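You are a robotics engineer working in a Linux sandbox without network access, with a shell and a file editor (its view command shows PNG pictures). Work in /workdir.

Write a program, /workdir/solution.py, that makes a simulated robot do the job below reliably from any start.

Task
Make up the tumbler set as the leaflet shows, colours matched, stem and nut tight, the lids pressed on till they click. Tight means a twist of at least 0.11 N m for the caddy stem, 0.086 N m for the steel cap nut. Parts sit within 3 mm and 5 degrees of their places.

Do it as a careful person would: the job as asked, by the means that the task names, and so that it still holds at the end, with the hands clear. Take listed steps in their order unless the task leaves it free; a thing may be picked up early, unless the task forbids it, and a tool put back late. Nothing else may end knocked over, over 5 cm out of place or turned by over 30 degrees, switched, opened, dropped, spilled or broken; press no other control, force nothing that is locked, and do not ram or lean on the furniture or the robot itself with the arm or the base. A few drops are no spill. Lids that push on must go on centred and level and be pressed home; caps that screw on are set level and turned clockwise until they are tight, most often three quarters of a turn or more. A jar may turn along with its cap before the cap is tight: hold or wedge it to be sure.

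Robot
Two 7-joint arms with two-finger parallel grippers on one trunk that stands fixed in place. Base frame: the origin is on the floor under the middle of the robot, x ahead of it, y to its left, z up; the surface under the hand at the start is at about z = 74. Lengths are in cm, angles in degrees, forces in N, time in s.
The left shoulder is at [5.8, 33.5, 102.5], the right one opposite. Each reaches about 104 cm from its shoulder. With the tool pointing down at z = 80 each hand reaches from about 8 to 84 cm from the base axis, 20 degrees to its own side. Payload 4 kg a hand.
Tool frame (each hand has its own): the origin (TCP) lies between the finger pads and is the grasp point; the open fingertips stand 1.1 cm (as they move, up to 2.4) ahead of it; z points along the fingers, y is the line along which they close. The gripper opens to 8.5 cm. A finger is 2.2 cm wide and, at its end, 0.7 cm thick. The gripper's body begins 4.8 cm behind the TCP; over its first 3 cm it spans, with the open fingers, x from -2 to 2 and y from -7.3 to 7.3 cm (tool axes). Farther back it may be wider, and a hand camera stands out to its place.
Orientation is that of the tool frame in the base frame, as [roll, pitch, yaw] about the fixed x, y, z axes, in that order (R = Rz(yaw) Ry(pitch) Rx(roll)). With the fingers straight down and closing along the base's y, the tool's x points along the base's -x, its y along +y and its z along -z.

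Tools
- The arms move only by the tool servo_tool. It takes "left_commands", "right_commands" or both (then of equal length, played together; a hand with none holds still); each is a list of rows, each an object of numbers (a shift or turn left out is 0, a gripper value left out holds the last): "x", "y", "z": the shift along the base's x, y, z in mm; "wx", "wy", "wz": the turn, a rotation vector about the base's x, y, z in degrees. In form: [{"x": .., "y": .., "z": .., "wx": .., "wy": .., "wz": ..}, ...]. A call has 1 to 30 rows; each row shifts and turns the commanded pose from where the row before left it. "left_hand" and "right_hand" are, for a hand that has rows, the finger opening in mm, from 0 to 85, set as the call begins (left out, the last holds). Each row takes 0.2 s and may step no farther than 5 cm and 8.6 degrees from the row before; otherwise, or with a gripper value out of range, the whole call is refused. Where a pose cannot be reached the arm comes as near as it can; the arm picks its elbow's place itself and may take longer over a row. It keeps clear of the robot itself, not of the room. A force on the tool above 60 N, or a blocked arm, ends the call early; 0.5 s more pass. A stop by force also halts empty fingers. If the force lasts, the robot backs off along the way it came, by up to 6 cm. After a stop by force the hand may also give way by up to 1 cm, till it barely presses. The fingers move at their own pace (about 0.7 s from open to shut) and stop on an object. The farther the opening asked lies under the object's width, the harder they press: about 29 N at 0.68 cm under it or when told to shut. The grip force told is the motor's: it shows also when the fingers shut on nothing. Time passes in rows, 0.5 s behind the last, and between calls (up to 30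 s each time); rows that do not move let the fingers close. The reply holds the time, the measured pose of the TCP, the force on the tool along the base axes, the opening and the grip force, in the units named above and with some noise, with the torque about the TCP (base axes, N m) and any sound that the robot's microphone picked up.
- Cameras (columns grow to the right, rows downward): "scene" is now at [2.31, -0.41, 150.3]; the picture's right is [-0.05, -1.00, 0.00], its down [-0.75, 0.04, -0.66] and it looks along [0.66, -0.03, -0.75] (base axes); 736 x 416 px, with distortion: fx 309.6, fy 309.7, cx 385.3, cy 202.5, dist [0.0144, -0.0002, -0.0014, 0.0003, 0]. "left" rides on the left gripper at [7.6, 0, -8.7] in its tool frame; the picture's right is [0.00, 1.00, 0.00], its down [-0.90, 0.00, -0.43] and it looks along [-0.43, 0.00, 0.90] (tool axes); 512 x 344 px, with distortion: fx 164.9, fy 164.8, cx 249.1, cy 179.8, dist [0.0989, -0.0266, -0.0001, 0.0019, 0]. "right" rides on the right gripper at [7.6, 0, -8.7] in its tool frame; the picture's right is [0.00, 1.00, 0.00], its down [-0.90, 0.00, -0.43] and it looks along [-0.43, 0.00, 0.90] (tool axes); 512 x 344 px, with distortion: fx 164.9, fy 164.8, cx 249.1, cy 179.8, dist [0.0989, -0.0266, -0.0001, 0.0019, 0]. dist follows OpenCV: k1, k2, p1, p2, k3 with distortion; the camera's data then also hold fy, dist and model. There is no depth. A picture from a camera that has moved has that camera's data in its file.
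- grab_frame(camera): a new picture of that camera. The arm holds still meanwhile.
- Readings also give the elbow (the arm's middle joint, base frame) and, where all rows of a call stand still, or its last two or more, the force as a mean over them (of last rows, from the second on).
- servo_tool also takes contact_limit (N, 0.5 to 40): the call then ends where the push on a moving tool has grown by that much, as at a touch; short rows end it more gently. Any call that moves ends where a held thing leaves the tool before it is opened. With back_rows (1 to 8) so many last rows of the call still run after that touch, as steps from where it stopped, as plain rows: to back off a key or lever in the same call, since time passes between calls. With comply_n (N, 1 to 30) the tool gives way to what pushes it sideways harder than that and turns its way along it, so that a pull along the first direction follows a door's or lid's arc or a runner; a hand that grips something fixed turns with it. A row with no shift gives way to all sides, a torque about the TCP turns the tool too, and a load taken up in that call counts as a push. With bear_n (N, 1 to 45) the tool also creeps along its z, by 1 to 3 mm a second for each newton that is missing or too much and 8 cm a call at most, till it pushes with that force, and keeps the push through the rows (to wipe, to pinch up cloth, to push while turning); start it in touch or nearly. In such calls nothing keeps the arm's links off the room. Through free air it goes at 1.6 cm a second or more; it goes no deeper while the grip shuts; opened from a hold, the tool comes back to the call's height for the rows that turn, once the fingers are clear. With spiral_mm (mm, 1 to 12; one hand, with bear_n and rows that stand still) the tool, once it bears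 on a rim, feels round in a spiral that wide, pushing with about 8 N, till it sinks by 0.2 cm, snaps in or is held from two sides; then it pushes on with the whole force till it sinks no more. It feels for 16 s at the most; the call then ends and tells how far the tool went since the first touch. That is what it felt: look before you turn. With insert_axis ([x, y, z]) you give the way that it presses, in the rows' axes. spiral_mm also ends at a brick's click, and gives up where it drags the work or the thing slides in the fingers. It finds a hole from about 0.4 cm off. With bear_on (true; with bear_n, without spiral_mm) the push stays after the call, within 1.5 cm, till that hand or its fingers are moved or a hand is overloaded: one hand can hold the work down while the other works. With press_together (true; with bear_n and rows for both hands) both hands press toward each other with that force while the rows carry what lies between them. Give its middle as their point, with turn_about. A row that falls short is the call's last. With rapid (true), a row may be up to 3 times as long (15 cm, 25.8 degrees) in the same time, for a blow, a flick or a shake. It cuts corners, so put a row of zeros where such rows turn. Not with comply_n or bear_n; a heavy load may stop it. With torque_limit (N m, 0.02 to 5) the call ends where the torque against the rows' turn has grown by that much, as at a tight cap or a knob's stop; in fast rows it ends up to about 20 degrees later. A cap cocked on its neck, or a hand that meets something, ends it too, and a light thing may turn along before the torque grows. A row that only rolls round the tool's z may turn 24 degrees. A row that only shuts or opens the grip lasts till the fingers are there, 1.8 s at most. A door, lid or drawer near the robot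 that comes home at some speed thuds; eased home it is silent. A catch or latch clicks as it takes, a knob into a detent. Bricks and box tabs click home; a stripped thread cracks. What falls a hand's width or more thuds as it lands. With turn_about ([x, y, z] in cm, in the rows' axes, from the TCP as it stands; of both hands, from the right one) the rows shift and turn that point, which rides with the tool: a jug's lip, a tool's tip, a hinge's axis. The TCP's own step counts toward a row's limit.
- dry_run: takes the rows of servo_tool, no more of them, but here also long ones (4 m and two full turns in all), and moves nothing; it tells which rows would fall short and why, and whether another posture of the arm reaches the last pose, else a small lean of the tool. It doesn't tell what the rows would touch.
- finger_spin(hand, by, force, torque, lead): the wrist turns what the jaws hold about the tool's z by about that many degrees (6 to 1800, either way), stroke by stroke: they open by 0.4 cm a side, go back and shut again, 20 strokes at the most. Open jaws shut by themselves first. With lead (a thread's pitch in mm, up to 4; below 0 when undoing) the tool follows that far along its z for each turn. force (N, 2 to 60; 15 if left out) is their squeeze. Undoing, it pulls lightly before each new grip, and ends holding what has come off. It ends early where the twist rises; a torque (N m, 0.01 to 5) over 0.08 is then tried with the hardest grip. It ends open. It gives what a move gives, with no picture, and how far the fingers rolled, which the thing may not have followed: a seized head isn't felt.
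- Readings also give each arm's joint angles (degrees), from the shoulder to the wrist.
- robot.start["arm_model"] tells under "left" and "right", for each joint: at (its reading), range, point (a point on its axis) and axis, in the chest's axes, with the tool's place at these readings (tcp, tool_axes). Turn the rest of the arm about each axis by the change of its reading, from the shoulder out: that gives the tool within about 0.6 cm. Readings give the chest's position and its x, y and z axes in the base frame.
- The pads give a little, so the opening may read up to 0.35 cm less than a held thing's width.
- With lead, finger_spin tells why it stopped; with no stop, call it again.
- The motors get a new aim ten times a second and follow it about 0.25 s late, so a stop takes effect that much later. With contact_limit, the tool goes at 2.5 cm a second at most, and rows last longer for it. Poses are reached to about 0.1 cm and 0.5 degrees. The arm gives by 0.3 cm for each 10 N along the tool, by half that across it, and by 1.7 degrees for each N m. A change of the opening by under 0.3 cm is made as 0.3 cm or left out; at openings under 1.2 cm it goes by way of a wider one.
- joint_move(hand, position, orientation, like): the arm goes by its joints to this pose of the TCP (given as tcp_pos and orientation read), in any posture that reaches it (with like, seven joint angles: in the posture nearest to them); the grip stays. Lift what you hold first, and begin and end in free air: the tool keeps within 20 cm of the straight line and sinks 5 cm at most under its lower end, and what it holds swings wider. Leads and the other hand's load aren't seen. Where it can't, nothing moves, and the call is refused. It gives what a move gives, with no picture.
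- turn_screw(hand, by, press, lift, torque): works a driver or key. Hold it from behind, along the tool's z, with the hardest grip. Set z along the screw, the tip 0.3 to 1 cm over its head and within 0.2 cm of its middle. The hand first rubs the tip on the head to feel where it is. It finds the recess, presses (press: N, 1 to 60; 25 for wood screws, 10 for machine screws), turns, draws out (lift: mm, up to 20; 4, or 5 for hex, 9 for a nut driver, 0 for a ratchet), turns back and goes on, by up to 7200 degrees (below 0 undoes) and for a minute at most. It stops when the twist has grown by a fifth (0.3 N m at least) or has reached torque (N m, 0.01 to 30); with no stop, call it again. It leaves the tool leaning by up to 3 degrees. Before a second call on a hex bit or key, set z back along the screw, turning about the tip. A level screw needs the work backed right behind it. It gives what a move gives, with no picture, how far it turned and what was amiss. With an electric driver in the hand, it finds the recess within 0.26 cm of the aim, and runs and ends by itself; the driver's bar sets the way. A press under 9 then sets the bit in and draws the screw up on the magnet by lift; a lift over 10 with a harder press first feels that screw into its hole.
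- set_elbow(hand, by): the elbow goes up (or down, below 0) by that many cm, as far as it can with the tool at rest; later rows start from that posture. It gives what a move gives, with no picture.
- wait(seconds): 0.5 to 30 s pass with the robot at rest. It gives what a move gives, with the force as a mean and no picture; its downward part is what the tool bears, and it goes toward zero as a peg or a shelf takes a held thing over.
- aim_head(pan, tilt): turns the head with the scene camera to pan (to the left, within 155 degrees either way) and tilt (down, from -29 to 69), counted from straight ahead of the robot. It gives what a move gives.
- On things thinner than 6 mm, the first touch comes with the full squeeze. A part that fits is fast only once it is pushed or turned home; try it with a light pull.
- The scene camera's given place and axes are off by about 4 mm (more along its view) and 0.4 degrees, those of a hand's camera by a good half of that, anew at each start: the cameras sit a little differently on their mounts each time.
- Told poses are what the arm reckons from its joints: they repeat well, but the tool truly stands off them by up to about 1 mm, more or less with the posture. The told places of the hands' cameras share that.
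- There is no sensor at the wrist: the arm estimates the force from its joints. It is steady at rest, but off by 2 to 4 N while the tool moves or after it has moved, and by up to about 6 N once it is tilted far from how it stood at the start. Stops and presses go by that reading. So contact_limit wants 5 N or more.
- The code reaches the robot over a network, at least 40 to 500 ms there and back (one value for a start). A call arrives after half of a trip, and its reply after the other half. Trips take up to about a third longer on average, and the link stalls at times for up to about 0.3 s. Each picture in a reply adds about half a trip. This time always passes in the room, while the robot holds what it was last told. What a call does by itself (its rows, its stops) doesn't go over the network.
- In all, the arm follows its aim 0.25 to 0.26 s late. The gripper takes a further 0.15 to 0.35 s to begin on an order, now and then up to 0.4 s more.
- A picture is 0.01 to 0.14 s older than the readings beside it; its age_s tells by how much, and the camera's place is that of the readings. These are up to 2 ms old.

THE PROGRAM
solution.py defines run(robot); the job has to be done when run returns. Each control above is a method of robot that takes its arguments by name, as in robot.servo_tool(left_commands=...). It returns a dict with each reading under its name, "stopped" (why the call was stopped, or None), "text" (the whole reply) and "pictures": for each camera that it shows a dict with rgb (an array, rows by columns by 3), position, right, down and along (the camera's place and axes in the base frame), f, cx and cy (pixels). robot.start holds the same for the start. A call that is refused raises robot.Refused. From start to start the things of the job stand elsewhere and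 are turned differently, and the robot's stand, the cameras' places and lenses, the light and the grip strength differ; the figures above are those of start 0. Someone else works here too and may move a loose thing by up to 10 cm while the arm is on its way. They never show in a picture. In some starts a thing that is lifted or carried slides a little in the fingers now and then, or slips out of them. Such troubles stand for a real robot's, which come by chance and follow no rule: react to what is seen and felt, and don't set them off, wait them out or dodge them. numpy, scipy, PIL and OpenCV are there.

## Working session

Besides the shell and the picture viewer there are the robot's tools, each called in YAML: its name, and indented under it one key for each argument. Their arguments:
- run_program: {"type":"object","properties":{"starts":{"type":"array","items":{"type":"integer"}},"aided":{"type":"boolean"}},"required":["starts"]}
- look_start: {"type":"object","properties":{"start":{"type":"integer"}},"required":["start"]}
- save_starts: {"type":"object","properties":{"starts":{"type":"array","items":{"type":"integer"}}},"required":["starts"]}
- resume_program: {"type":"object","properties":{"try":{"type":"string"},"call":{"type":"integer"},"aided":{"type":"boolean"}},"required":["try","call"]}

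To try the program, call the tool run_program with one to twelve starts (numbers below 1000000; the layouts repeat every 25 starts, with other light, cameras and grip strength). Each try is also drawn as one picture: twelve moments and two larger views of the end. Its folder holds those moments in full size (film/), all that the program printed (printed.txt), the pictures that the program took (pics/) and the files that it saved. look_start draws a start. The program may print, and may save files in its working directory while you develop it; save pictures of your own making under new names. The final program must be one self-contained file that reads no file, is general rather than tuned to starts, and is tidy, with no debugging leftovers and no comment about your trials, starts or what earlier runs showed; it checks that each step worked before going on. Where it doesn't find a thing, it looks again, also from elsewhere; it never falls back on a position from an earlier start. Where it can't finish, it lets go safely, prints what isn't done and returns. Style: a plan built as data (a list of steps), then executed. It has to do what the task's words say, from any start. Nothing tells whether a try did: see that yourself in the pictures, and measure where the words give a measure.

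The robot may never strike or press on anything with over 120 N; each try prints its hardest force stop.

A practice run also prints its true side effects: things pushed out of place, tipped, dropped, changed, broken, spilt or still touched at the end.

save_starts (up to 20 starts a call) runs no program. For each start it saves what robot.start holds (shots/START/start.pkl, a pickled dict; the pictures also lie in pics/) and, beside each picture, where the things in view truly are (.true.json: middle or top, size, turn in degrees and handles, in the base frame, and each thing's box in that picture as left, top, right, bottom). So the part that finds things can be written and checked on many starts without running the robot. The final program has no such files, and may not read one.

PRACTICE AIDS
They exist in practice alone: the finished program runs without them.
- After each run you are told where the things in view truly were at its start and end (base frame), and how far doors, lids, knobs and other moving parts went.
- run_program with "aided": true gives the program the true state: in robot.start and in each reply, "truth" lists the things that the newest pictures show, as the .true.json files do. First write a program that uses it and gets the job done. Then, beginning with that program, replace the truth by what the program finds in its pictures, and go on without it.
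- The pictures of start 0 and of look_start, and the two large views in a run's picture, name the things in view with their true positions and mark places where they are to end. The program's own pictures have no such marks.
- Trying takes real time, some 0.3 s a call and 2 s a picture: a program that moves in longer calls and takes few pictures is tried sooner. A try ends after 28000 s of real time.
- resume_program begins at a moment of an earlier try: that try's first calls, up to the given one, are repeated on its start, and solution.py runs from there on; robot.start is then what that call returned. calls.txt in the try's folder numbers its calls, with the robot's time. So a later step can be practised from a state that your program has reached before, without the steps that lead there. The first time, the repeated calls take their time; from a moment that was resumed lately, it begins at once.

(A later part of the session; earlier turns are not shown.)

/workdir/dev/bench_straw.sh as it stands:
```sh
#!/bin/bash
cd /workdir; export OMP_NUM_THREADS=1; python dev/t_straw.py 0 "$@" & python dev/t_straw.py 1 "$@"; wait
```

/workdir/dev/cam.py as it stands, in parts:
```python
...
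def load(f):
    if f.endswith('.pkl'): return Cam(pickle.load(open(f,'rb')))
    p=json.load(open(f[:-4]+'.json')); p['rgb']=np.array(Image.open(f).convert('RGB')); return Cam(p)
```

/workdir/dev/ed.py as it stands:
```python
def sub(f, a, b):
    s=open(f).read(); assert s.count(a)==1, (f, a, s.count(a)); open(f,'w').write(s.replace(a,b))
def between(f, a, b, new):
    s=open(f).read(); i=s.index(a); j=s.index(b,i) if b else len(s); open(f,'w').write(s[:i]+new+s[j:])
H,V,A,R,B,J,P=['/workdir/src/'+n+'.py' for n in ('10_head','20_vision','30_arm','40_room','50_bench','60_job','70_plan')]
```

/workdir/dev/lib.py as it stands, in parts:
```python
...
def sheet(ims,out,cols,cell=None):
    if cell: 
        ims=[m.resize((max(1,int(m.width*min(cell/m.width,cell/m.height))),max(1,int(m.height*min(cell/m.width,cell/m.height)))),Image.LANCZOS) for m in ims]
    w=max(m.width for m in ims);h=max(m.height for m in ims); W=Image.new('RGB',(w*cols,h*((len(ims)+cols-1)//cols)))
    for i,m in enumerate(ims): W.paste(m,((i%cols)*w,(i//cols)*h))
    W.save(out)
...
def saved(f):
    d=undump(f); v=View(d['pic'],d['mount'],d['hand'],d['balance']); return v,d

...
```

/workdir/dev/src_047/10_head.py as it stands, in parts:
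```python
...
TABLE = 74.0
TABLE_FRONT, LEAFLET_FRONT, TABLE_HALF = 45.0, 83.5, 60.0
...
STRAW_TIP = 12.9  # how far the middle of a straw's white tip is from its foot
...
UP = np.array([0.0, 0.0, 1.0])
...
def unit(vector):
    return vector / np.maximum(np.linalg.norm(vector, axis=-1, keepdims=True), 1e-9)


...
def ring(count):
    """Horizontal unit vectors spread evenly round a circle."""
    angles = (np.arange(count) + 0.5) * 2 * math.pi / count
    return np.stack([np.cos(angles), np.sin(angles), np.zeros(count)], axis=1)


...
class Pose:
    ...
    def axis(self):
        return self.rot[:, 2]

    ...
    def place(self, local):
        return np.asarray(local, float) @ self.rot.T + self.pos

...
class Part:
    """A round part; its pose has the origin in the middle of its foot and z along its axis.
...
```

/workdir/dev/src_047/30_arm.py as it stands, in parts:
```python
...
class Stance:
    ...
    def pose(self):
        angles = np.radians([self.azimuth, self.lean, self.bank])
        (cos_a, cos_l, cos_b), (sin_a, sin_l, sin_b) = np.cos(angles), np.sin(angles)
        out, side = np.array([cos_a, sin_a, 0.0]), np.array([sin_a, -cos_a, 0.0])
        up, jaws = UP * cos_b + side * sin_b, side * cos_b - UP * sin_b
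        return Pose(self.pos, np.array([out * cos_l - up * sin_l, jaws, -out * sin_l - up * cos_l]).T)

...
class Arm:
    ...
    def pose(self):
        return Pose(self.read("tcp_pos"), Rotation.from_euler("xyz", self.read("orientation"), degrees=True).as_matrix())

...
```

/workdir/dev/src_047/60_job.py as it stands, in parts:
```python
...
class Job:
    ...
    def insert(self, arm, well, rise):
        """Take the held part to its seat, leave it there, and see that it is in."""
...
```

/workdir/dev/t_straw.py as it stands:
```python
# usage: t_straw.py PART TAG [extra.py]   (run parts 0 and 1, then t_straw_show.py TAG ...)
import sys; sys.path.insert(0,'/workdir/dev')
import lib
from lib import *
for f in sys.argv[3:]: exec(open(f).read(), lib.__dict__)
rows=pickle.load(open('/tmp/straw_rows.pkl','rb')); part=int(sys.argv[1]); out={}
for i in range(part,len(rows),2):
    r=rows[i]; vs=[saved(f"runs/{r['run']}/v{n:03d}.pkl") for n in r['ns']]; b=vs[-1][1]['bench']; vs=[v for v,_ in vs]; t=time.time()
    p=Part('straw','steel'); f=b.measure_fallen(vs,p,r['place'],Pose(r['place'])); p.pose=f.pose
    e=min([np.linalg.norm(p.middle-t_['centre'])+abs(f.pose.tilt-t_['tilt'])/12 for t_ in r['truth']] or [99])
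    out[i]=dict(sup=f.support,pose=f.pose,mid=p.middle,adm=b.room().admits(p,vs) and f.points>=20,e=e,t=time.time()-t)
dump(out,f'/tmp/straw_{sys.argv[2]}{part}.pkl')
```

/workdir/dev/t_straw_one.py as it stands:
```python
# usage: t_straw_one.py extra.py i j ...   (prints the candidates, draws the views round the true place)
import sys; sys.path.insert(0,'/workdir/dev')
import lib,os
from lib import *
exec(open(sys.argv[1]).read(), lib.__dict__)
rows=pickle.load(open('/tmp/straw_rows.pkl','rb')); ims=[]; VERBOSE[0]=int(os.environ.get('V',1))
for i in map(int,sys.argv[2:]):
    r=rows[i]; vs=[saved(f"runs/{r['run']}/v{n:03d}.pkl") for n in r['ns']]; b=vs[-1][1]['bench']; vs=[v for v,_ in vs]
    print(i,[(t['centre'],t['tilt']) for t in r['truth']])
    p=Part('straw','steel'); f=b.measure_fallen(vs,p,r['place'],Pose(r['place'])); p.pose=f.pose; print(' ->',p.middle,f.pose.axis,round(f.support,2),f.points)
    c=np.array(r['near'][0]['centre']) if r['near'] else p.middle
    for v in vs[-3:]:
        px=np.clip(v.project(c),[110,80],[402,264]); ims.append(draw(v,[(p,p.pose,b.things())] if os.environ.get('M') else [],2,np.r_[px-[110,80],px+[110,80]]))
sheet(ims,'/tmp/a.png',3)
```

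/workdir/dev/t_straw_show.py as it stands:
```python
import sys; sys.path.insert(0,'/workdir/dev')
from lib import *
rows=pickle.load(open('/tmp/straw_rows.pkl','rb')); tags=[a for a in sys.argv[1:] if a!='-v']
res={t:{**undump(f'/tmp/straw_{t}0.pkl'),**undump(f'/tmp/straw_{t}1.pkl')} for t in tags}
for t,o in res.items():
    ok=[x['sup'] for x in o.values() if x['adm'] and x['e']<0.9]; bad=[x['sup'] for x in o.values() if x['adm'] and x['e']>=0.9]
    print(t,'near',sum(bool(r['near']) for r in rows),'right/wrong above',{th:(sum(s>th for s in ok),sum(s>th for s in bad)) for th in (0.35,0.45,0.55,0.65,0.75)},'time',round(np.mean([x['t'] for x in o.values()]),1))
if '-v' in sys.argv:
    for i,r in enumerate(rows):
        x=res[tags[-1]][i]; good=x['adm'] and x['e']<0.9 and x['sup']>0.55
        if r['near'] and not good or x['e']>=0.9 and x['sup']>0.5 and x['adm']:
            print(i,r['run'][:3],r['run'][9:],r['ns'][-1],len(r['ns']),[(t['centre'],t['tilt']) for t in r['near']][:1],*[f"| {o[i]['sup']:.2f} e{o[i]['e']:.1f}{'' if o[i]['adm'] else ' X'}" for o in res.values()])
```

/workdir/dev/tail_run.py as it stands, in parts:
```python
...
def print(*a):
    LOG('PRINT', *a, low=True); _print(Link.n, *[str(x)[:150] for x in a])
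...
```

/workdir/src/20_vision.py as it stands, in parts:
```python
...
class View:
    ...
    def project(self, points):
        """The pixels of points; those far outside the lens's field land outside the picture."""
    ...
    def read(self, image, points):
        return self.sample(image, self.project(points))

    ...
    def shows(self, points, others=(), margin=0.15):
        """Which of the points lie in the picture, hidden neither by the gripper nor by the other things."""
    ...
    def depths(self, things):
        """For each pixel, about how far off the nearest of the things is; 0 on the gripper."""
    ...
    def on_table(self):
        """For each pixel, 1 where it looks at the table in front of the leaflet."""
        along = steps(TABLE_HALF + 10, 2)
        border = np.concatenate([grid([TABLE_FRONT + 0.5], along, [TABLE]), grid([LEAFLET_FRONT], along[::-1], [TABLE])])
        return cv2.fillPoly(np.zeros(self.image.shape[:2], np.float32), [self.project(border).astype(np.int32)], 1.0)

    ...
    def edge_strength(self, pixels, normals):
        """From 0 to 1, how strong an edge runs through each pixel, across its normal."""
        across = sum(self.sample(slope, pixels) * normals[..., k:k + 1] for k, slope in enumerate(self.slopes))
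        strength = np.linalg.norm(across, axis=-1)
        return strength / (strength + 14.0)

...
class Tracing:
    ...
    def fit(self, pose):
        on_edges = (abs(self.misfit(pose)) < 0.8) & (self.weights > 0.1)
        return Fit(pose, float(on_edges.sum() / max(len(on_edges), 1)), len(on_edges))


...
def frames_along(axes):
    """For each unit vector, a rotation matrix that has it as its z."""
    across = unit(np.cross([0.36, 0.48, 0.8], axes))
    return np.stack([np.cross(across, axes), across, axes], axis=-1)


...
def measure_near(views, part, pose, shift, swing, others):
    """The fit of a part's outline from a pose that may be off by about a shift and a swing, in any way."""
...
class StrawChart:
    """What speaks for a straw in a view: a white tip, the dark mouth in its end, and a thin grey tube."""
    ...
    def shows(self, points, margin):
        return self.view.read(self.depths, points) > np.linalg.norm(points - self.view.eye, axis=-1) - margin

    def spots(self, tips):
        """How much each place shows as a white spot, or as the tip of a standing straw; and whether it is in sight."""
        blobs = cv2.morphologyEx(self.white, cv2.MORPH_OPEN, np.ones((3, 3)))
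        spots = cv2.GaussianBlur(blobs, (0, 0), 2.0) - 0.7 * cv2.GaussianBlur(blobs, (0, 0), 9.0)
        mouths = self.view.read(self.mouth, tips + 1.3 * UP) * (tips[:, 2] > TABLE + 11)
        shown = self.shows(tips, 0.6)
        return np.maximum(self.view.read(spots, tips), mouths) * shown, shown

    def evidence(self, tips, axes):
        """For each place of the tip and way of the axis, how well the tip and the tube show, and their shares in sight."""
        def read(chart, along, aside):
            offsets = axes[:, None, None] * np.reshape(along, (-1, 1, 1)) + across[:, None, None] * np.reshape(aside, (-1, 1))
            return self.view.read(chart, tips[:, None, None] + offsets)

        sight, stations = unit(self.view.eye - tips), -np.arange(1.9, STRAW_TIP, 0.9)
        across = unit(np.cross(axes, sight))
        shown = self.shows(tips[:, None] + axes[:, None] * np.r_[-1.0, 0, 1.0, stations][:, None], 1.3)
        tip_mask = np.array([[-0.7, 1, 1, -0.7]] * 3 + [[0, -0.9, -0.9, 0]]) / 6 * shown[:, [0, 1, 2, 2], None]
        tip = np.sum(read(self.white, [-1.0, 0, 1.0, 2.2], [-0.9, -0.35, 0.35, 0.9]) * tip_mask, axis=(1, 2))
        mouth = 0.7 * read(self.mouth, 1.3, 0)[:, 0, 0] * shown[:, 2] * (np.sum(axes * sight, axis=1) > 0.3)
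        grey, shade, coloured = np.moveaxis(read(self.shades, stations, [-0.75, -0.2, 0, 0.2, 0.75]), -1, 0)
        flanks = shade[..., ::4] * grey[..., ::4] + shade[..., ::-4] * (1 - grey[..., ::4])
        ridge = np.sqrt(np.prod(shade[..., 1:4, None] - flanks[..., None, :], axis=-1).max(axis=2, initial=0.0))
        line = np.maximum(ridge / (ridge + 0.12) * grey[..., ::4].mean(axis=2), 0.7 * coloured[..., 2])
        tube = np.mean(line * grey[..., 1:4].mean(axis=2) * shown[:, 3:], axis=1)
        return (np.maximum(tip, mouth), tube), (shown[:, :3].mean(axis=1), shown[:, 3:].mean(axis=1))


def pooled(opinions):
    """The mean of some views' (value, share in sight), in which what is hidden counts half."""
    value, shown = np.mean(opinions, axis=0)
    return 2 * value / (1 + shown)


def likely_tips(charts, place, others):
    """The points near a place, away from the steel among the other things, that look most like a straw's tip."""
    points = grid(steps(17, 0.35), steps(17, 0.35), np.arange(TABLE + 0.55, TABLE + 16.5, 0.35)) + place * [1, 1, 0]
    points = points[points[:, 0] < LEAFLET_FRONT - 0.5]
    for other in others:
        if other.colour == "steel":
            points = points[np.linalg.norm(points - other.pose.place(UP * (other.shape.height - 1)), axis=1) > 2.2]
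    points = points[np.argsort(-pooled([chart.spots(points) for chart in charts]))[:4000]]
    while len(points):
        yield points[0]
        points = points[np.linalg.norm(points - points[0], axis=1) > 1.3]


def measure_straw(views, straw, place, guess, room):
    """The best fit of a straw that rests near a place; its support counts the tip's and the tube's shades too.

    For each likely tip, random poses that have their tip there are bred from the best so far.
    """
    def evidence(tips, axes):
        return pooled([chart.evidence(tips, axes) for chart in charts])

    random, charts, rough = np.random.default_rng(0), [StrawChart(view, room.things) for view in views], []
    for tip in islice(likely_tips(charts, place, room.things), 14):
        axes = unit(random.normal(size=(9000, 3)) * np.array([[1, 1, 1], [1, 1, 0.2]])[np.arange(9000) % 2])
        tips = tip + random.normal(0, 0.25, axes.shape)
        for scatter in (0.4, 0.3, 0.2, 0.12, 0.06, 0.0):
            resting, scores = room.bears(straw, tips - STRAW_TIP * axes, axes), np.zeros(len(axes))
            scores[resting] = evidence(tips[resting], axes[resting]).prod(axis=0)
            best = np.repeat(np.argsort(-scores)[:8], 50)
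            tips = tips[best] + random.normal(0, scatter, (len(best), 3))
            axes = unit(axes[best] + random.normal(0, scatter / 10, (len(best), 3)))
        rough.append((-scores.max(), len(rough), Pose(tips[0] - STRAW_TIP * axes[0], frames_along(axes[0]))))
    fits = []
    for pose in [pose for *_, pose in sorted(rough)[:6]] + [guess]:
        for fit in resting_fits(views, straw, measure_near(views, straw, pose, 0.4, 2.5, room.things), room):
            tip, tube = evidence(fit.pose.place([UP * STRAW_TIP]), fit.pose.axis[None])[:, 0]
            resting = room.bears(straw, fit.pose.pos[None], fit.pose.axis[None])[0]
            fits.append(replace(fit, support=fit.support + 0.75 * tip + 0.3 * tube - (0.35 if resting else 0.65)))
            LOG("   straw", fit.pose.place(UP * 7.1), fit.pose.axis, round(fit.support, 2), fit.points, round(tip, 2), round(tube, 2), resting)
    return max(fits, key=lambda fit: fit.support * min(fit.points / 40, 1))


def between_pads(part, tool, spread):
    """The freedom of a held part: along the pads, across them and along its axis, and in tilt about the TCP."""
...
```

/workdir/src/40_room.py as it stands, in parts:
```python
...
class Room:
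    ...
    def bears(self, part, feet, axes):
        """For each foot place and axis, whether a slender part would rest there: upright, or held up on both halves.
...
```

```bash
cd /workdir; export OMP_NUM_THREADS=1; cat > /tmp/c2.py <<'E'
import sys; sys.path.insert(0,'/workdir/dev')
from lib import *
rows=pickle.load(open('/tmp/straw_rows.pkl','rb')); ims=[]
for i in map(int,sys.argv[1:]):
    r=rows[i]; vs=[saved(f"runs/{r['run']}/v{n:03d}.pkl") for n in r['ns']]; b=vs[-1][1]['bench']; vs=[v for v,_ in vs]
    room=b.room(); ch=[StrawChart(v,room.things) for v in vs]; c=np.array(r['near'][0]['centre'])
    print(i,c,r['place'],[(t.kind,t.pose.pos.round(1).tolist()) for t in room.things if t.colour=='steel'])
    print([t.round(1).tolist() for t in islice(likely_tips(ch,r['place'],room.things),14)])
    for v,k in zip(vs[-3:],ch[-3:]):
        im=v.image.copy(); im[...,0]=np.maximum(im[...,0],255*k.mouth); im[...,1]*=1-k.mouth; im[...,2]*=1-k.mouth; im[...,:2]*=(1-0.8*k.white)[...,None]
        px=np.clip(v.project(c+UP*4),[110,80],[402,264]); ims.append(Image.fromarray(im.astype(np.uint8)).crop(tuple(np.r_[px-[110,80],px+[110,80]].astype(int))).resize((440,320)))
sheet(ims,'/tmp/a.png',3)
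E
python /tmp/c2.py 71 234
```

```text
71 [ 71.  -40.6  82.9] [ 72.4  -40.    75.25] [('straw', [62.4, -16.2, 76.1]), ('straw', [53.7, -15.7, 76.1]), ('straw', [62.8, -7.5, 76.1]), ('nut', [58.2, -11.6, 92.9]), ('pin', [76.1, -48.1, 74.6])]
[[76.6, -42.1, 77.7], [62.6, -24.2, 80.8], [62.3, -23.6, 79.8], [63.3, -25.3, 82.2], [61.9, -22.8, 78.7], [63.6, -23.9, 80.1], [76.2, -41.4, 78.7], [76.6, -37.2, 78.0], [63.3, -23.2, 79.1], [74.5, -33.4, 88.9], [64.0, -24.6, 81.2], [64.4, -22.8, 78.4], [74.2, -32.6, 89.9], [63.3, -26.0, 83.6]]
234 [53.3  1.1 83.1] [53.36  0.37 75.25] [('straw', [53.6, -4.8, 76.0]), ('straw', [62.0, 3.4, 76.0]), ('straw', [62.1, -5.1, 76.3]), ('nut', [57.8, -0.4, 92.9]), ('pin', [75.1, -39.6, 74.6])]
[[47.8, -9.4, 77.0], [47.1, -9.8, 75.6], [46.7, -10.5, 74.6], [54.8, 1.4, 86.1], [46.4, -15.7, 74.6], [46.4, -14.0, 74.6], [57.2, 0.0, 85.0], [48.1, -10.5, 75.9], [53.4, 1.8, 87.5], [46.7, -11.9, 74.6], [55.8, 0.7, 85.4], [47.1, -11.2, 75.6], [50.6, 3.2, 89.9], [51.6, -7.7, 84.7]]
```

View /tmp/a.png

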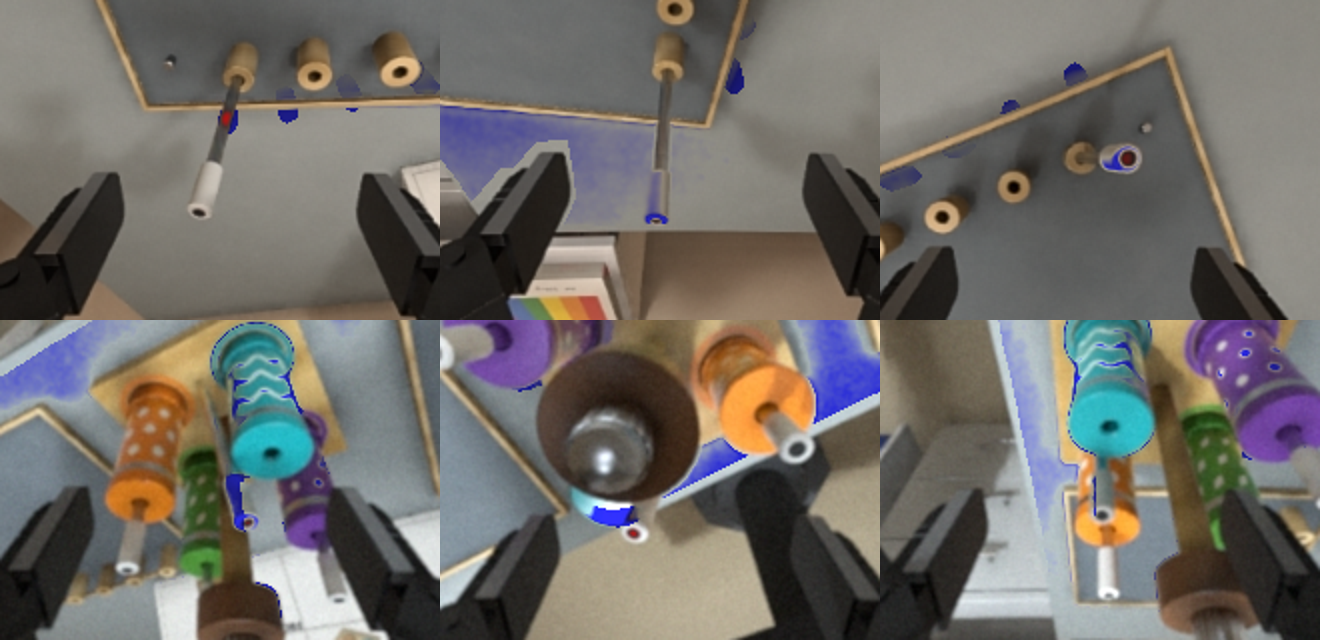

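```bash
cd /workdir; export OMP_NUM_THREADS=1; cat > /tmp/e1.py <<'E'
exec(open('dev/ed.py').read())
between(V,'        disc = cv2.getStructuringElement(cv2.MORPH_ELLIPSE, (13, 13))','        self.shades = ','''        rim = cv2.morphologyEx(bright * (1 - vivid), cv2.MORPH_CLOSE, cv2.getStructuringElement(cv2.MORPH_ELLIPSE, (13, 13)))
        mouth = np.clip((1 - bright / (rim + 0.01)) / 0.2 - 0.6, 0, 1) * np.clip((rim / table - 0.65) / 0.2, 0, 1) * free
        self.view, self.depths, self.mouth = view, view.depths(things), cv2.GaussianBlur(mouth, (0, 0), 1.2)
        self.white = (white * np.maximum(view.on_table(), coloured)).astype(np.float32)
''')
E
python /tmp/e1.py; python /tmp/c2.py 71 234;  V=0 python dev/t_straw_one.py /tmp/none.py 71 79 145 234;  python /tmp/c2.py 71 234 >/dev/null
```

```text
71 [ 71.  -40.6  82.9] [ 72.4  -40.    75.25] [('straw', [62.4, -16.2, 76.1]), ('straw', [53.7, -15.7, 76.1]), ('straw', [62.8, -7.5, 76.1]), ('nut', [58.2, -11.6, 92.9]), ('pin', [76.1, -48.1, 74.6])]
[[70.6, -41.0, 85.0], [71.0, -41.4, 88.5], [76.6, -42.1, 77.7], [59.8, -49.4, 88.5], [59.4, -48.4, 89.2], [60.5, -55.8, 87.8], [62.6, -24.2, 80.8], [61.6, -29.2, 88.2], [59.1, -47.0, 90.3], [66.4, -30.2, 88.9], [62.3, -23.6, 79.8], [63.3, -25.3, 82.2], [68.2, -53.0, 90.3], [59.8, -56.8, 86.8]]
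234 [53.3  1.1 83.1] [53.36  0.37 75.25] [('straw', [53.6, -4.8, 76.0]), ('straw', [62.0, 3.4, 76.0]), ('straw', [62.1, -5.1, 76.3]), ('nut', [57.8, -0.4, 92.9]), ('pin', [75.1, -39.6, 74.6])]
[[41.8, -6.6, 88.2], [41.8, -8.0, 88.5], [41.8, -8.0, 87.1], [41.8, -5.2, 88.9], [41.8, -9.4, 88.5], [41.8, -6.6, 89.6], [37.3, -9.4, 86.8], [38.3, -4.5, 89.9], [36.9, -11.5, 85.4], [69.5, 2.5, 89.6], [51.6, -14.0, 85.0], [37.6, -7.7, 87.8], [38.0, -6.6, 88.5], [41.5, -3.1, 90.3]]
71 [([57.4, -17.3, 76.6], 89), ([71.0, -40.6, 82.9], 9)]
 -> [ 70.58 -41.11  82.84] [ 0.05 -0.05  1.  ] 0.25 386
79 [([82.3, -3.0, 74.5], 89), ([57.6, -3.6, 83.1], 13)]
 -> [55.74  5.07 82.65] [0.02 0.31 0.95] 0.24 122
145 [([54.8, -13.0, 83.1], 14)]
 -> [56.21 -9.57 83.22] [ 0.05 -0.6   0.8 ] 0.28 281
234 [([53.3, 1.1, 83.1], 11)]
 -> [37.14 -7.44 81.68] [ 0.06 -0.09  0.99] 0.02 232
```

View /tmp/a.png

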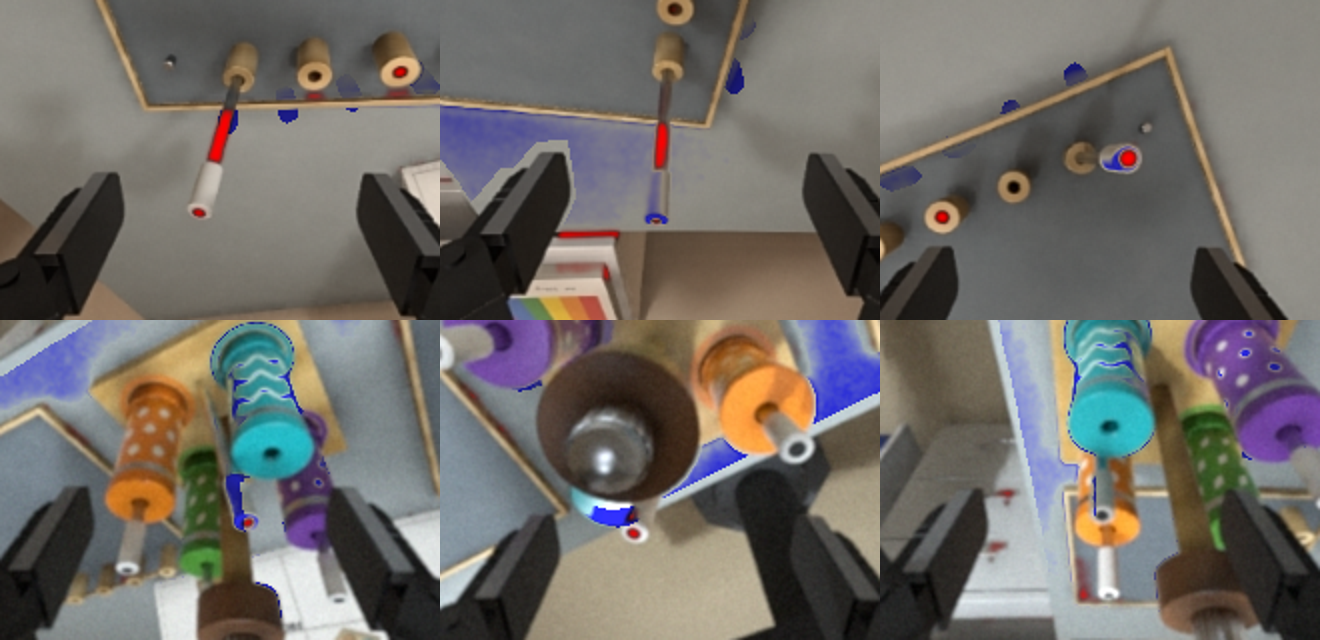

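```bash
cd /workdir; export OMP_NUM_THREADS=1; cat > /tmp/e1.py <<'E'
exec(open('dev/ed.py').read())
sub(V,'''        rim = cv2.morphologyEx(bright * (1 - vivid), cv2.MORPH_CLOSE, cv2.getStructuringElement(cv2.MORPH_ELLIPSE, (13, 13)))
''','''        rays = (cv2.line(np.zeros((15, 15), np.uint8), (7, 7), end, 1) for end in np.rint(7 + 7 * ring(8)[:, :2]).astype(int).tolist())
        rim = np.min([cv2.dilate(bright * (1 - vivid), ray) for ray in rays], axis=0)
''')
sub(V,'''    points = points[points[:, 0] < LEAFLET_FRONT - 0.5]
''','''    points = points[(points[:, 0] > TABLE_FRONT - 3) & (points[:, 0] < LEAFLET_FRONT - 0.5)]
''')
E
python /tmp/e1.py; python /tmp/c2.py 145 234;  V=0 python dev/t_straw_one.py /tmp/none.py 71 79 145;  python dev/t_straw_one.py /tmp/none.py 234 | cut -c1-100;  python /tmp/c2.py 145 234 >/dev/null
```

```text
145 [ 54.8 -13.   83.1] [ 53.51 -12.63  75.25] [('straw', [53.4, -16.7, 76.1]), ('straw', [62.2, -17.2, 76.2]), ('straw', [62.5, -8.2, 76.1]), ('nut', [57.9, -12.5, 92.9]), ('pin', [75.7, -46.3, 74.6])]
[[57.0, -12.3, 88.9], [57.0, -12.3, 87.5], [55.6, -13.0, 89.6], [52.1, -20.0, 84.0], [53.5, -22.8, 86.4], [51.4, -18.9, 82.6], [52.8, -21.4, 85.0], [54.2, -13.7, 90.3], [55.6, -13.0, 88.2], [51.4, -20.7, 82.9], [52.8, -23.1, 85.4], [52.8, -14.4, 90.3], [51.1, -20.0, 81.9], [51.1, -18.2, 81.5]]
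234 [53.3  1.1 83.1] [53.36  0.37 75.25] [('straw', [53.6, -4.8, 76.0]), ('straw', [62.0, 3.4, 76.0]), ('straw', [62.1, -5.1, 76.3]), ('nut', [57.8, -0.4, 92.9]), ('pin', [75.1, -39.6, 74.6])]
[[47.8, -9.4, 77.0], [47.1, -9.8, 75.6], [46.7, -10.5, 74.6], [54.8, 1.4, 86.1], [46.4, -15.7, 74.6], [46.4, -14.0, 74.6], [57.2, 0.0, 85.0], [48.1, -10.5, 75.9], [53.4, 1.8, 87.5], [46.7, -11.9, 74.6], [55.8, 0.7, 85.4], [47.1, -11.2, 75.6], [50.6, 3.2, 89.9], [51.6, -7.7, 84.7]]
71 [([57.4, -17.3, 76.6], 89), ([71.0, -40.6, 82.9], 9)]
 -> [ 70.96 -40.55  82.89] [-0.01 -0.13  0.99] 0.39 394
79 [([82.3, -3.0, 74.5], 89), ([57.6, -3.6, 83.1], 13)]
 -> [52.68  1.18 84.24] [-0.55  0.55 -0.63] 0.12 227
145 [([54.8, -13.0, 83.1], 14)]
 -> [ 55.4  -10.03  83.3 ] [ 0.  0. -1.] 0.21 241
234 [([53.3, 1.1, 83.1], 11)]
   straw [58.78  0.26 84.81] [-0.87  0.24  0.43] 0.26 261 0.26 0.3 True
   straw [ 50.6  -11.43  79.58] [0.25 0.67 0.7 ] 0.31 247 0.05 0.23 True
   straw [58.67  0.2  84.07] [-0.89  0.26  0.37] 0.3 224 0.07 0.19 True
   straw [58.52 -0.58 83.3 ] [-0. -0.  1.] 0.73 55 0.0 0.0 True
   straw [58.26  0.08 83.3 ] [-0. -0. -1.] 0.48 50 0.0 0.0 True
   straw [53.88  1.75 87.14] [-0.68  0.32  0.66] 0.23 180 0.13 0.25 True
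   straw [ 49.1  -15.99  75.6 ] [-0.1   0.99  0.08] 0.23 339 0.1 0.34 True
   straw [ 49.07 -16.15  75.67] [-0.05  0.98  0.19] 0.25 351 0.09 0.39 False
   straw [ 49.52 -16.42  75.7 ] [ 0.02 -1.    0.04] 0.44 306 0.0 0.21 True
   straw [53.36  0.85 81.86] [-0.01 -0.    1.  ] 0.34 179 0.09 0.07 False
 -> [58.52 -0.58 83.3 ] [-0. -0.  1.] 0.38 55
```

View /tmp/a.png

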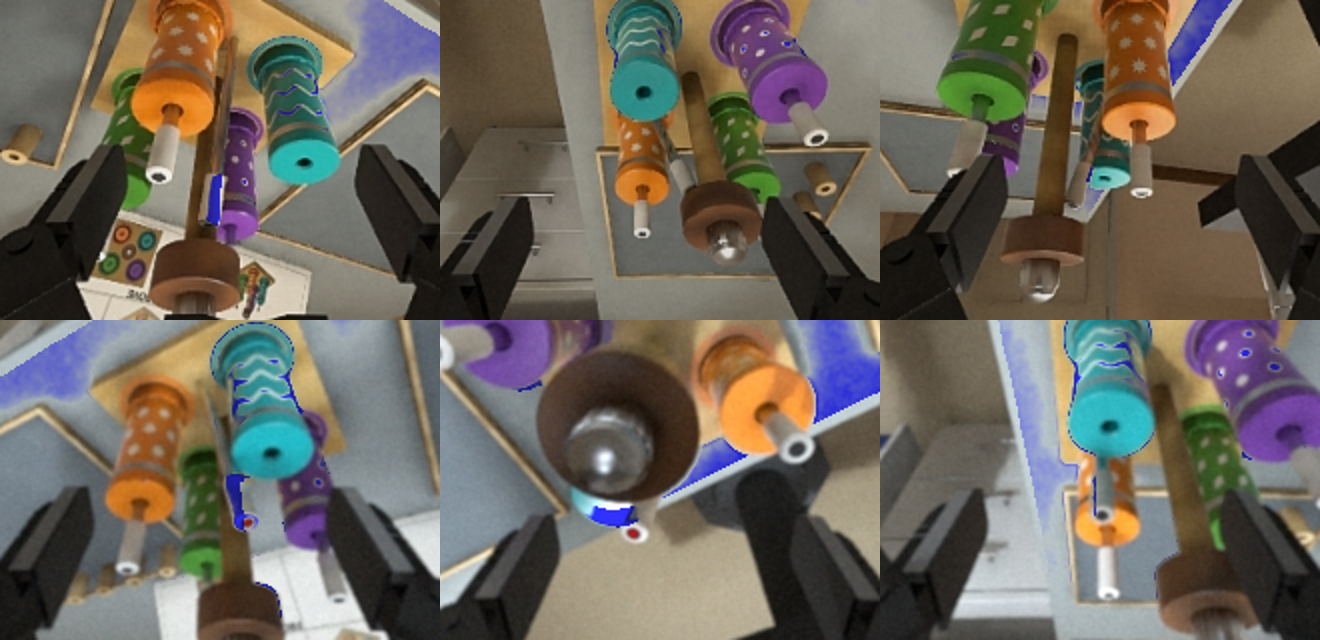

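```bash
cd /workdir; export OMP_NUM_THREADS=1; cat > /tmp/e1.py <<'E'
exec(open('dev/ed.py').read())
sub(V,'''        mouths = self.view.read(self.mouth, tips + 1.3 * UP) * (tips[:, 2] > TABLE + 11)
        shown = self.shows(tips, 0.6)
        return np.maximum(self.view.read(spots, tips), mouths) * shown, shown
''','''        mouths = self.view.read(cv2.dilate(self.mouth, np.ones((5, 5))), tips + 1.3 * UP) * (tips[:, 2] > TABLE + 11)
        shown = self.shows(tips, 0.6)
        return np.maximum(self.view.read(spots, tips) * shown, mouths), shown
''')
sub(V,'''fit.support * min(fit.points / 40, 1))


def between''','''fit.support * min(fit.points / 40 / len(views), 1))


def between''')
E
python /tmp/e1.py; python /tmp/c2.py 234 | tail -1;  python dev/t_straw_one.py /tmp/none.py 234 | cut -c1-100 | head -8; bash dev/bench_straw.sh c >/dev/null 2>&1 & sleep 570
```

```text
[[53.4, 2.5, 88.9], [51.6, 3.9, 85.7], [58.6, 0.0, 85.0], [53.7, 1.8, 89.9], [47.8, -9.4, 77.0], [47.1, -9.8, 75.6], [46.7, -10.5, 74.6], [52.7, 2.8, 87.8], [54.8, 1.4, 86.1], [46.4, -15.7, 74.6], [46.4, -14.0, 74.6], [57.2, 0.0, 85.0], [52.3, 3.5, 86.8], [48.1, -10.5, 75.9]]
234 [([53.3, 1.1, 83.1], 11)]
   straw [58.77  0.26 84.81] [-0.87  0.24  0.43] 0.27 263 0.26 0.3 True
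   straw [58.48  0.41 85.14] [-0.87  0.25  0.43] 0.22 270 0.24 0.3 True
   straw [51.29  3.15 83.26] [ 0.3  -0.14  0.94] 0.35 255 0.31 0.18 True
   straw [51.68  3.05 83.3 ] [0. 0. 1.] 0.3 199 0.03 0.04 True
   straw [51.55  3.1  83.3 ] [ 0.  0. -1.] 0.38 149 0.0 0.22 True
   straw [ 49.18 -16.38  75.78] [-0.09  0.99  0.11] 0.2 342 0.08 0.35 True
   straw [ 49.18 -16.64  75.75] [-0.09  0.99  0.08] 0.21 355 0.08 0.37 True
```

```bash
cd /workdir; sed -n 95,170p src/40_room.py; while pgrep -f t_straw.py >/dev/null; do sleep 5; done; python dev/t_straw_show.py a b c -v | sed 's/np.int64//g'
```

```text
        chain = hand.chain
        swing = chain.outward * (chain.roll(start) - chain.roll(goal))
        ends = (start, replace(goal, azimuth=start.azimuth + swing + wrap(goal.azimuth - start.azimuth - swing)))
        gaps = [self.gap(hand, end) for end in ends]
        least_ease = min(0.0, chain.ease(start) - 0.1)
        nearest = min(TABLE_FRONT + 3.5, start.pos[0] - 0.5, goal.pos[0] - 0.5) if hand.load else 35.0

        def free(stance):
            apart = [np.linalg.norm((stance.values - end.values) * STANCE_METRIC) for end in ends]
            berth = min(WIDE_BERTH, *(gap - 0.2 + widening * way for gap, way in zip(gaps, apart)))
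            return (stance.pos[0] > nearest and chain.ease(stance) > least_ease
                    and (abs(chain.roll(stance)) < 168 or apart[0] < 1.5) and self.gap(hand, stance) > berth)

        def burden(stance):
            strain = 1 + 0.2 * max(2 - chain.ease(stance), 0)
            if hand.load:
                return strain + 0.04 * (stance.pos[2] - TABLE) + 0.15 * max(TABLE_FRONT + 9 - stance.pos[0], 0)
            return strain + 0.15 * max(92 - stance.pos[2], 0)

        def passable(first, second):
            return all(map(free, middle_first(stances[first].line_to(stances[second], 1.2))))

        for count, spread, widening in ((250, 8, 0.08), (900, 14, 0.08), (500, 8, 0.015)):
            if widening < 0.08 and not (hand.load and gaps[0] < 1.5):
                break
            stances = list(ends) + [stance for stance in waypoints(*ends, count, spread) if free(stance)]
            places = np.array([stance.values for stance in stances]) * STANCE_METRIC
            burdens = np.array([burden(stance) for stance in stances])
            lengths = np.linalg.norm(places - places[:, None], axis=2)
            order = cheapest_way(lengths * (burdens + burdens[:, None]) / 2 + 2, passable)
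            if order:
                return [stances[index] for index in order]
        return None


def waypoints(start, goal, count, spread):
    """Stances that a way may pass: straight above its ends, and scattered about and above the line between them."""
    random = np.random.default_rng(0)
    shares = np.clip(random.uniform(-0.4, 1.4, (count, 1)) + random.normal(0, 0.25, (count, 2)), 0, 1)
    values = start.values + shares[:, [0, 0, 0, 1, 1, 1]] * (goal.values - start.values)
    scatter = random.normal(size=(count, 6)) * [1, 0.7, 1.6, 2, 0, 0] * random.uniform(1, spread, (count, 1))
    scatter[:, 2] = abs(scatter[:, 2])
    values[:, 4:] *= random.choice([1, 1, 0.5, 0], (count, 1))
    return [end.raised(rise) for end in (start, goal) for rise in (2, 4, 7, 10, 14, 19)] + [
        Stance(row[:3], *row[3:]) for row in values + scatter]


def middle_first(items):
    """The items in an order that samples the whole list early."""
    return [items[index - 1] for index in sorted(range(1, len(items) + 1), key=lambda index: -(index & -index))]


def cheapest_way(costs, passable):
    """A cheap chain of points from point 0 to point 1 whose links are passable, or None."""
    passable = cache(passable)
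    near = costs <= np.sort(costs, axis=1)[:, :14].max(axis=1)
    near[:2] = True
    links = np.where(near | near.T, costs, np.inf)
    while True:
        total, before = dijkstra(links, indices=1, return_predecessors=True)
        if not np.isfinite(total[0]):
            return None
        order = [0]
        while order[-1] != 1:
            order.append(int(before[order[-1]]))
        blocked = next((link for link in zip(order, order[1:]) if not passable(*link)), None)
        if blocked is None:
            break
        links[blocked] = links[blocked[::-1]] = np.inf
    for index in range(len(order) - 2, 0, -1):
        first, middle, last = order[index - 1:index + 2]
        if costs[first, last] < costs[first, middle] + costs[middle, last] and passable(first, last):
            del order[index]
    return order
a near 236 right/wrong above {0.35: ((205), (14)), 0.45: ((204), (11)), 0.55: ((199), (8)), 0.65: ((196), (7)), 0.75: ((182), (3))} time 3.6
b near 236 right/wrong above {0.35: ((217), (13)), 0.45: ((215), (8)), 0.55: ((207), (5)), 0.65: ((203), (5)), 0.75: ((182), (2))} time 4.4
c near 236 right/wrong above {0.35: ((222), (13)), 0.45: ((219), (8)), 0.55: ((211), (3)), 0.65: ((205), (2)), 0.75: ((188), (1))} time 4.9
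3 044 0 906 3 [([66.2, -8.2, 75.4], 92)] | 0.46 e0.5 | 0.53 e0.3 | 0.53 e0.3
29 044 1 1442 3 [([58.8, -37.2, 75.1], 89)] | 0.32 e0.7 | 0.51 e0.6 | 0.54 e0.6
47 044 5 1167 3 [([63.3, -13.5, 74.5], 89)] | 0.51 e0.2 | 0.43 e0.4 | 0.43 e0.4
50 044 5 1329 3 [([63.4, -13.6, 74.5], 89)] | 0.52 e0.1 | 0.75 e2.1 | 0.74 e1.5
71 044 7 1395 3 [([71.0, -40.6, 82.9], 9)] | 0.35 e16.3 | 0.14 e16.6 | 0.08 e16.3
72 044 7 1457 3 [([71.0, -40.6, 82.9], 9)] | 0.31 e16.8 | 0.17 e19.7 | 0.41 e0.2
77 046 12 1097 3 [([82.3, -3.0, 74.5], 89)] | 0.07 e22.8 | 0.09 e31.1 | 0.09 e30.3
78 046 12 1158 3 [([82.3, -3.0, 74.5], 89)] | 0.13 e22.6 | 0.15 e14.6 | 0.06 e29.9 X
79 046 12 1407 3 [([57.6, -3.6, 83.1], 13)] | 0.09 e19.9 | 0.10 e15.7 | 0.12 e16.7
80 046 12 1431 3 [([57.6, -3.6, 83.1], 13)] | 0.21 e15.8 | 0.19 e7.7 | 0.19 e7.7
101 046 15 1017 3 [([83.8, 0.7, 74.5], 89)] | 0.14 e26.1 X | -0.08 e14.9 | -0.10 e19.4
102 046 15 1091 3 [([83.8, 0.7, 74.5], 89)] | 0.05 e27.2 | -0.05 e19.5 | -0.08 e18.5
109 046 15 1566 3 [([71.6, -24.9, 75.1], 89)] | 0.23 e27.0 | 0.20 e27.7 | 0.24 e28.0
124 046 20 914 3 [([60.9, -5.1, 76.6], 89)] | 0.16 e15.9 X | 0.26 e23.5 | 0.27 e23.6
125 046 20 937 3 [([60.9, -5.1, 76.6], 89)] | 0.20 e19.5 X | 0.22 e12.5 | 0.22 e12.5
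126 046 20 994 6 [([60.9, -5.1, 76.6], 89)] | 0.37 e1.4 | 0.51 e1.3 X | 0.50 e1.3
145 046 22 1340 3 [([54.8, -13.0, 83.1], 14)] | 0.26 e18.6 | 0.19 e17.3 | 0.21 e16.9
146 046 22 1353 3 [([54.8, -13.0, 83.1], 14)] | 0.32 e15.9 | 0.46 e0.4 | 0.50 e0.5
160 047 20 924 3 [([60.9, -5.1, 76.6], 89)] | 0.19 e11.8 | 0.39 e23.8 | 0.39 e23.8
161 047 20 947 3 [([60.9, -5.1, 76.6], 89)] | 0.47 e12.2 | 0.40 e15.4 X | 0.29 e16.8
162 047 20 959 6 [([60.9, -5.1, 76.6], 89)] | 0.28 e12.8 | 0.52 e0.2 | 0.52 e0.2
167 048 110 1316 6 [([71.7, -8.5, 75.1], 94)] | 0.76 e1.3 | 0.73 e0.1 | 0.77 e1.3
183 048 114 1003 3 [([83.1, 1.2, 74.5], 89)] | 0.23 e25.7 X | 0.11 e27.8 | 0.16 e26.7 X
188 048 114 1439 3 [([57.8, -14.5, 76.6], 89)] | 0.66 e0.9 | 0.60 e0.2 | 0.60 e1.0
190 048 114 1478 3 [([58.3, -16.8, 76.5], 88)] | 0.27 e5.6 | 0.46 e0.4 | 0.46 e0.4
208 048 118 1000 3 [([55.5, 2.0, 86.5], 90)] | 0.56 e6.2 | 0.55 e3.4 | 0.55 e3.4
209 048 118 1014 6 [([55.5, 2.0, 86.5], 90)] | 0.53 e0.2 | 0.48 e0.4 | 0.48 e0.4
210 048 118 1029 3 [([55.5, 2.0, 86.5], 90)] | 0.56 e0.2 | 0.54 e0.3 | 0.54 e0.3
216 048 118 1601 3 [([57.1, -5.2, 77.3], 81)] | 0.60 e0.8 | 0.51 e0.7 | 0.48 e0.8
217 048 118 1613 3 [([57.1, -5.2, 77.3], 81)] | -0.28 e13.3 X | 0.37 e3.5 | 0.37 e3.5
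218 048 118 1712 6 [([57.1, -5.2, 77.3], 81)] | 0.47 e0.7 | 0.43 e2.2 | 0.38 e1.4
234 048 119 1435 3 [([53.3, 1.1, 83.1], 11)] | 0.12 e25.7 | 0.19 e10.3 | 0.28 e3.6
235 048 119 1498 3 [([53.3, 1.1, 83.1], 11)] | 0.25 e10.4 | 0.26 e6.0 | 0.32 e6.2
248 044 6 1187 3 [] | 0.37 e0.7 X | 0.52 e15.6 | 0.52 e15.6
```

```bash
cd /workdir; export OMP_NUM_THREADS=1; cat > /tmp/c3.py <<'E'
import sys; sys.path.insert(0,'/workdir/dev')
from lib import *
rows=pickle.load(open('/tmp/straw_rows.pkl','rb'))
for i,tip in ((234,[53.4,2.4,88.8]),(145,[56.3,-12.7,88.7])):
    r=rows[i]; vs=[saved(f"runs/{r['run']}/v{n:03d}.pkl") for n in r['ns']]; b=vs[-1][1]['bench']; vs=[v for v,_ in vs]
    room=b.room(); ch=[StrawChart(v,room.things) for v in vs]; c=np.array(r['near'][0]['centre']); p=Part('straw','steel')
    ax=unit(np.array(tip)-c); pose=Pose(c-7.1*ax,frames_along(ax))
    for k in range(2):
        t=pose.place([UP*STRAW_TIP]); print(i,pose.place(UP*7.1),pose.axis,room.bears(p,pose.pos[None],pose.axis[None]),[np.array(h.evidence(t,pose.axis[None])).ravel() for h in ch])
        f=measure_near(vs,p,pose,0.4,2.5,room.things); pose=f.pose; print(f.support,f.points)
E
python /tmp/c3.py
```

```text
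234 [53.3  1.1 83.1] [0.02 0.22 0.97] [ True] [array([0.25, 0.15, 1.  , 0.69]), array([0., 0., 0., 0.]), array([0.  , 0.  , 1.  , 0.15])]
0.7294685990338164 207
234 [53.42  0.83 83.17] [-0.02  0.22  0.98] [ True] [array([0.49, 0.18, 1.  , 0.77]), array([0.52, 0.  , 0.33, 0.  ]), array([0.33, 0.  , 1.  , 0.15])]
0.6956521739130435 207
145 [ 54.8 -13.   83.1] [0.26 0.05 0.96] [ True] [array([0.42, 0.07, 1.  , 1.  ]), array([0.  , 0.07, 1.  , 0.38]), array([0.  , 0.03, 1.  , 0.23])]
0.852589641434263 251
145 [ 54.76 -13.1   83.11] [0.24 0.04 0.97] [ True] [array([0.5 , 0.04, 1.  , 0.92]), array([0.  , 0.05, 1.  , 0.38]), array([0.02, 0.01, 1.  , 0.15])]
0.8452380952380952 252
```

```bash
cd /workdir; export OMP_NUM_THREADS=1; cp src/20_vision.py /tmp/v_c.py; cat > /tmp/e1.py <<'E'
exec(open('dev/ed.py').read())
between(V,'    def evidence(self, tips, axes):','def pooled(','''    def evidence(self, tips, axes):
        """For each place of the tip and way of the axis: how well tip, tube and the tube's sides show; their shares in sight."""
        def places(along, aside):
            offsets = axes[:, None, None] * np.reshape(along, (-1, 1, 1)) + across[:, None, None] * np.reshape(aside, (-1, 1))
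            return tips[:, None, None] + offsets

        view, stations = self.view, -np.arange(1.9, STRAW_TIP, 0.9)
        sight = unit(view.eye - tips)
        across = unit(np.cross(axes, sight))
        shown = self.shows(places(np.r_[-1.0, 0, 1.0, stations], 0)[:, :, 0], 1.3)
        tip_mask = np.array([[-0.7, 1, 1, -0.7]] * 3 + [[0, -0.9, -0.9, 0]]) / 6 * shown[:, [0, 1, 2, 2], None]
        tip = np.sum(view.read(self.white, places([-1.0, 0, 1.0, 2.2], [-0.9, -0.35, 0.35, 0.9])) * tip_mask, axis=(1, 2))
        mouth = 0.7 * view.read(self.mouth, tips + 1.3 * axes) * shown[:, 2] * (np.sum(axes * sight, axis=1) > 0.3)
        grey, shade, coloured = np.moveaxis(view.read(self.shades, places(stations, [-0.75, -0.2, 0, 0.2, 0.75])), -1, 0)
        flanks = shade[..., ::4] * grey[..., ::4] + shade[..., ::-4] * (1 - grey[..., ::4])
        ridge = np.sqrt(np.prod(shade[..., 1:4, None] - flanks[..., None, :], axis=-1).max(axis=2, initial=0.0))
        line = np.maximum(ridge / (ridge + 0.12) * grey[..., ::4].mean(axis=2), 0.7 * coloured[..., 2])
        pixels = view.project(places(stations, [-0.4, 0.4]))
        sides = view.edge_strength(pixels, unit(pixels - pixels[:, :, ::-1])).min(axis=2)
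        tube, sides = np.mean(np.array([line * grey[..., 1:4].mean(axis=2), sides]) * shown[:, 3:], axis=2)
        return (np.maximum(tip, mouth), tube, sides), [shown[:, :3].mean(axis=1)] + 2 * [shown[:, 3:].mean(axis=1)]


''')
sub(V,'''            scores[resting] = evidence(tips[resting], axes[resting]).prod(axis=0)
''','''            white, tube, sides = evidence(tips[resting], axes[resting])
            scores[resting] = white * (tube + 1.5 * sides)
''')
sub(V,'''            tip, tube = evidence(fit.pose.place([UP * STRAW_TIP]), fit.pose.axis[None])[:, 0]
''','''            white, tube, _ = evidence(fit.pose.place([UP * STRAW_TIP]), fit.pose.axis[None])[:, 0]
''')
sub(V,'fit.support + 0.75 * tip + 0.3 * tube','fit.support + 0.75 * white + 0.3 * tube')
sub(V,'round(tip, 2), round(tube, 2)','round(white, 2), round(tube, 2)')
E
python /tmp/e1.py; V=0 python dev/t_straw_one.py /tmp/none.py 234 235 145 79 80 124 161 208 217 & V=0 python dev/t_straw_one.py /tmp/none.py 71 109 125 160 218 50 > /tmp/o2.txt; wait; cat /tmp/o2.txt
```

```text
234 [([53.3, 1.1, 83.1], 11)]
 -> [50.89  2.73 83.68] [ 0.37 -0.07  0.93] 0.24 286
235 [([53.3, 1.1, 83.1], 11)]
 -> [52.34  2.6  83.05] [ 0.18 -0.05  0.98] 0.46 114
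145 [([54.8, -13.0, 83.1], 14)]
 -> [ 56.64 -12.4   83.3 ] [-0. -0. -1.] 0.33 173
79 [([82.3, -3.0, 74.5], 89), ([57.6, -3.6, 83.1], 13)]
 -> [50.54  4.01 83.38] [-0.32  0.73 -0.6 ] 0.16 291
80 [([82.3, -3.0, 74.5], 89), ([57.6, -3.6, 83.1], 13)]
 -> [56.84  0.28 88.61] [-0.26  0.95  0.19] 0.22 166
124 [([60.9, -5.1, 76.6], 89)]
 -> [49.6  15.33 75.12] [-0.1   0.99  0.02] 0.29 248
161 [([60.9, -5.1, 76.6], 89)]
 -> [51.8   9.53 74.52] [-1.    0.    0.02] 0.42 293
208 [([55.5, 2.0, 86.5], 90)]
 -> [58.71  2.44 86.31] [-0.99 -0.15 -0.02] 0.48 244
217 [([57.1, -5.2, 77.3], 81)]
 -> [59.   -7.52 83.22] [ 0.13 -0.05  0.99] 0.28 277
71 [([57.4, -17.3, 76.6], 89), ([71.0, -40.6, 82.9], 9)]
 -> [ 71.   -40.41  82.9 ] [-0.01 -0.15  0.99] 0.52 396
109 [([83.8, 0.7, 74.5], 89), ([71.6, -24.9, 75.1], 89)]
 -> [ 51.11 -10.55  77.94] [0.17 0.89 0.42] 0.08 248
125 [([60.9, -5.1, 76.6], 89)]
 -> [57.79 -7.99 83.3 ] [ 0.  0. -1.] 0.28 107
160 [([60.9, -5.1, 76.6], 89)]
 -> [49.29 16.63 75.12] [-0.04  1.    0.02] 0.36 248
218 [([57.1, -5.2, 77.3], 81)]
 -> [56.25 -3.38 76.72] [ 0.24 -0.97  0.02] 0.45 454
50 [([63.4, -13.6, 74.5], 89), ([57.5, -6.0, 76.6], 89)]
 -> [56.61 -4.37 76.72] [-0.48  0.88  0.02] 0.77 178
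```

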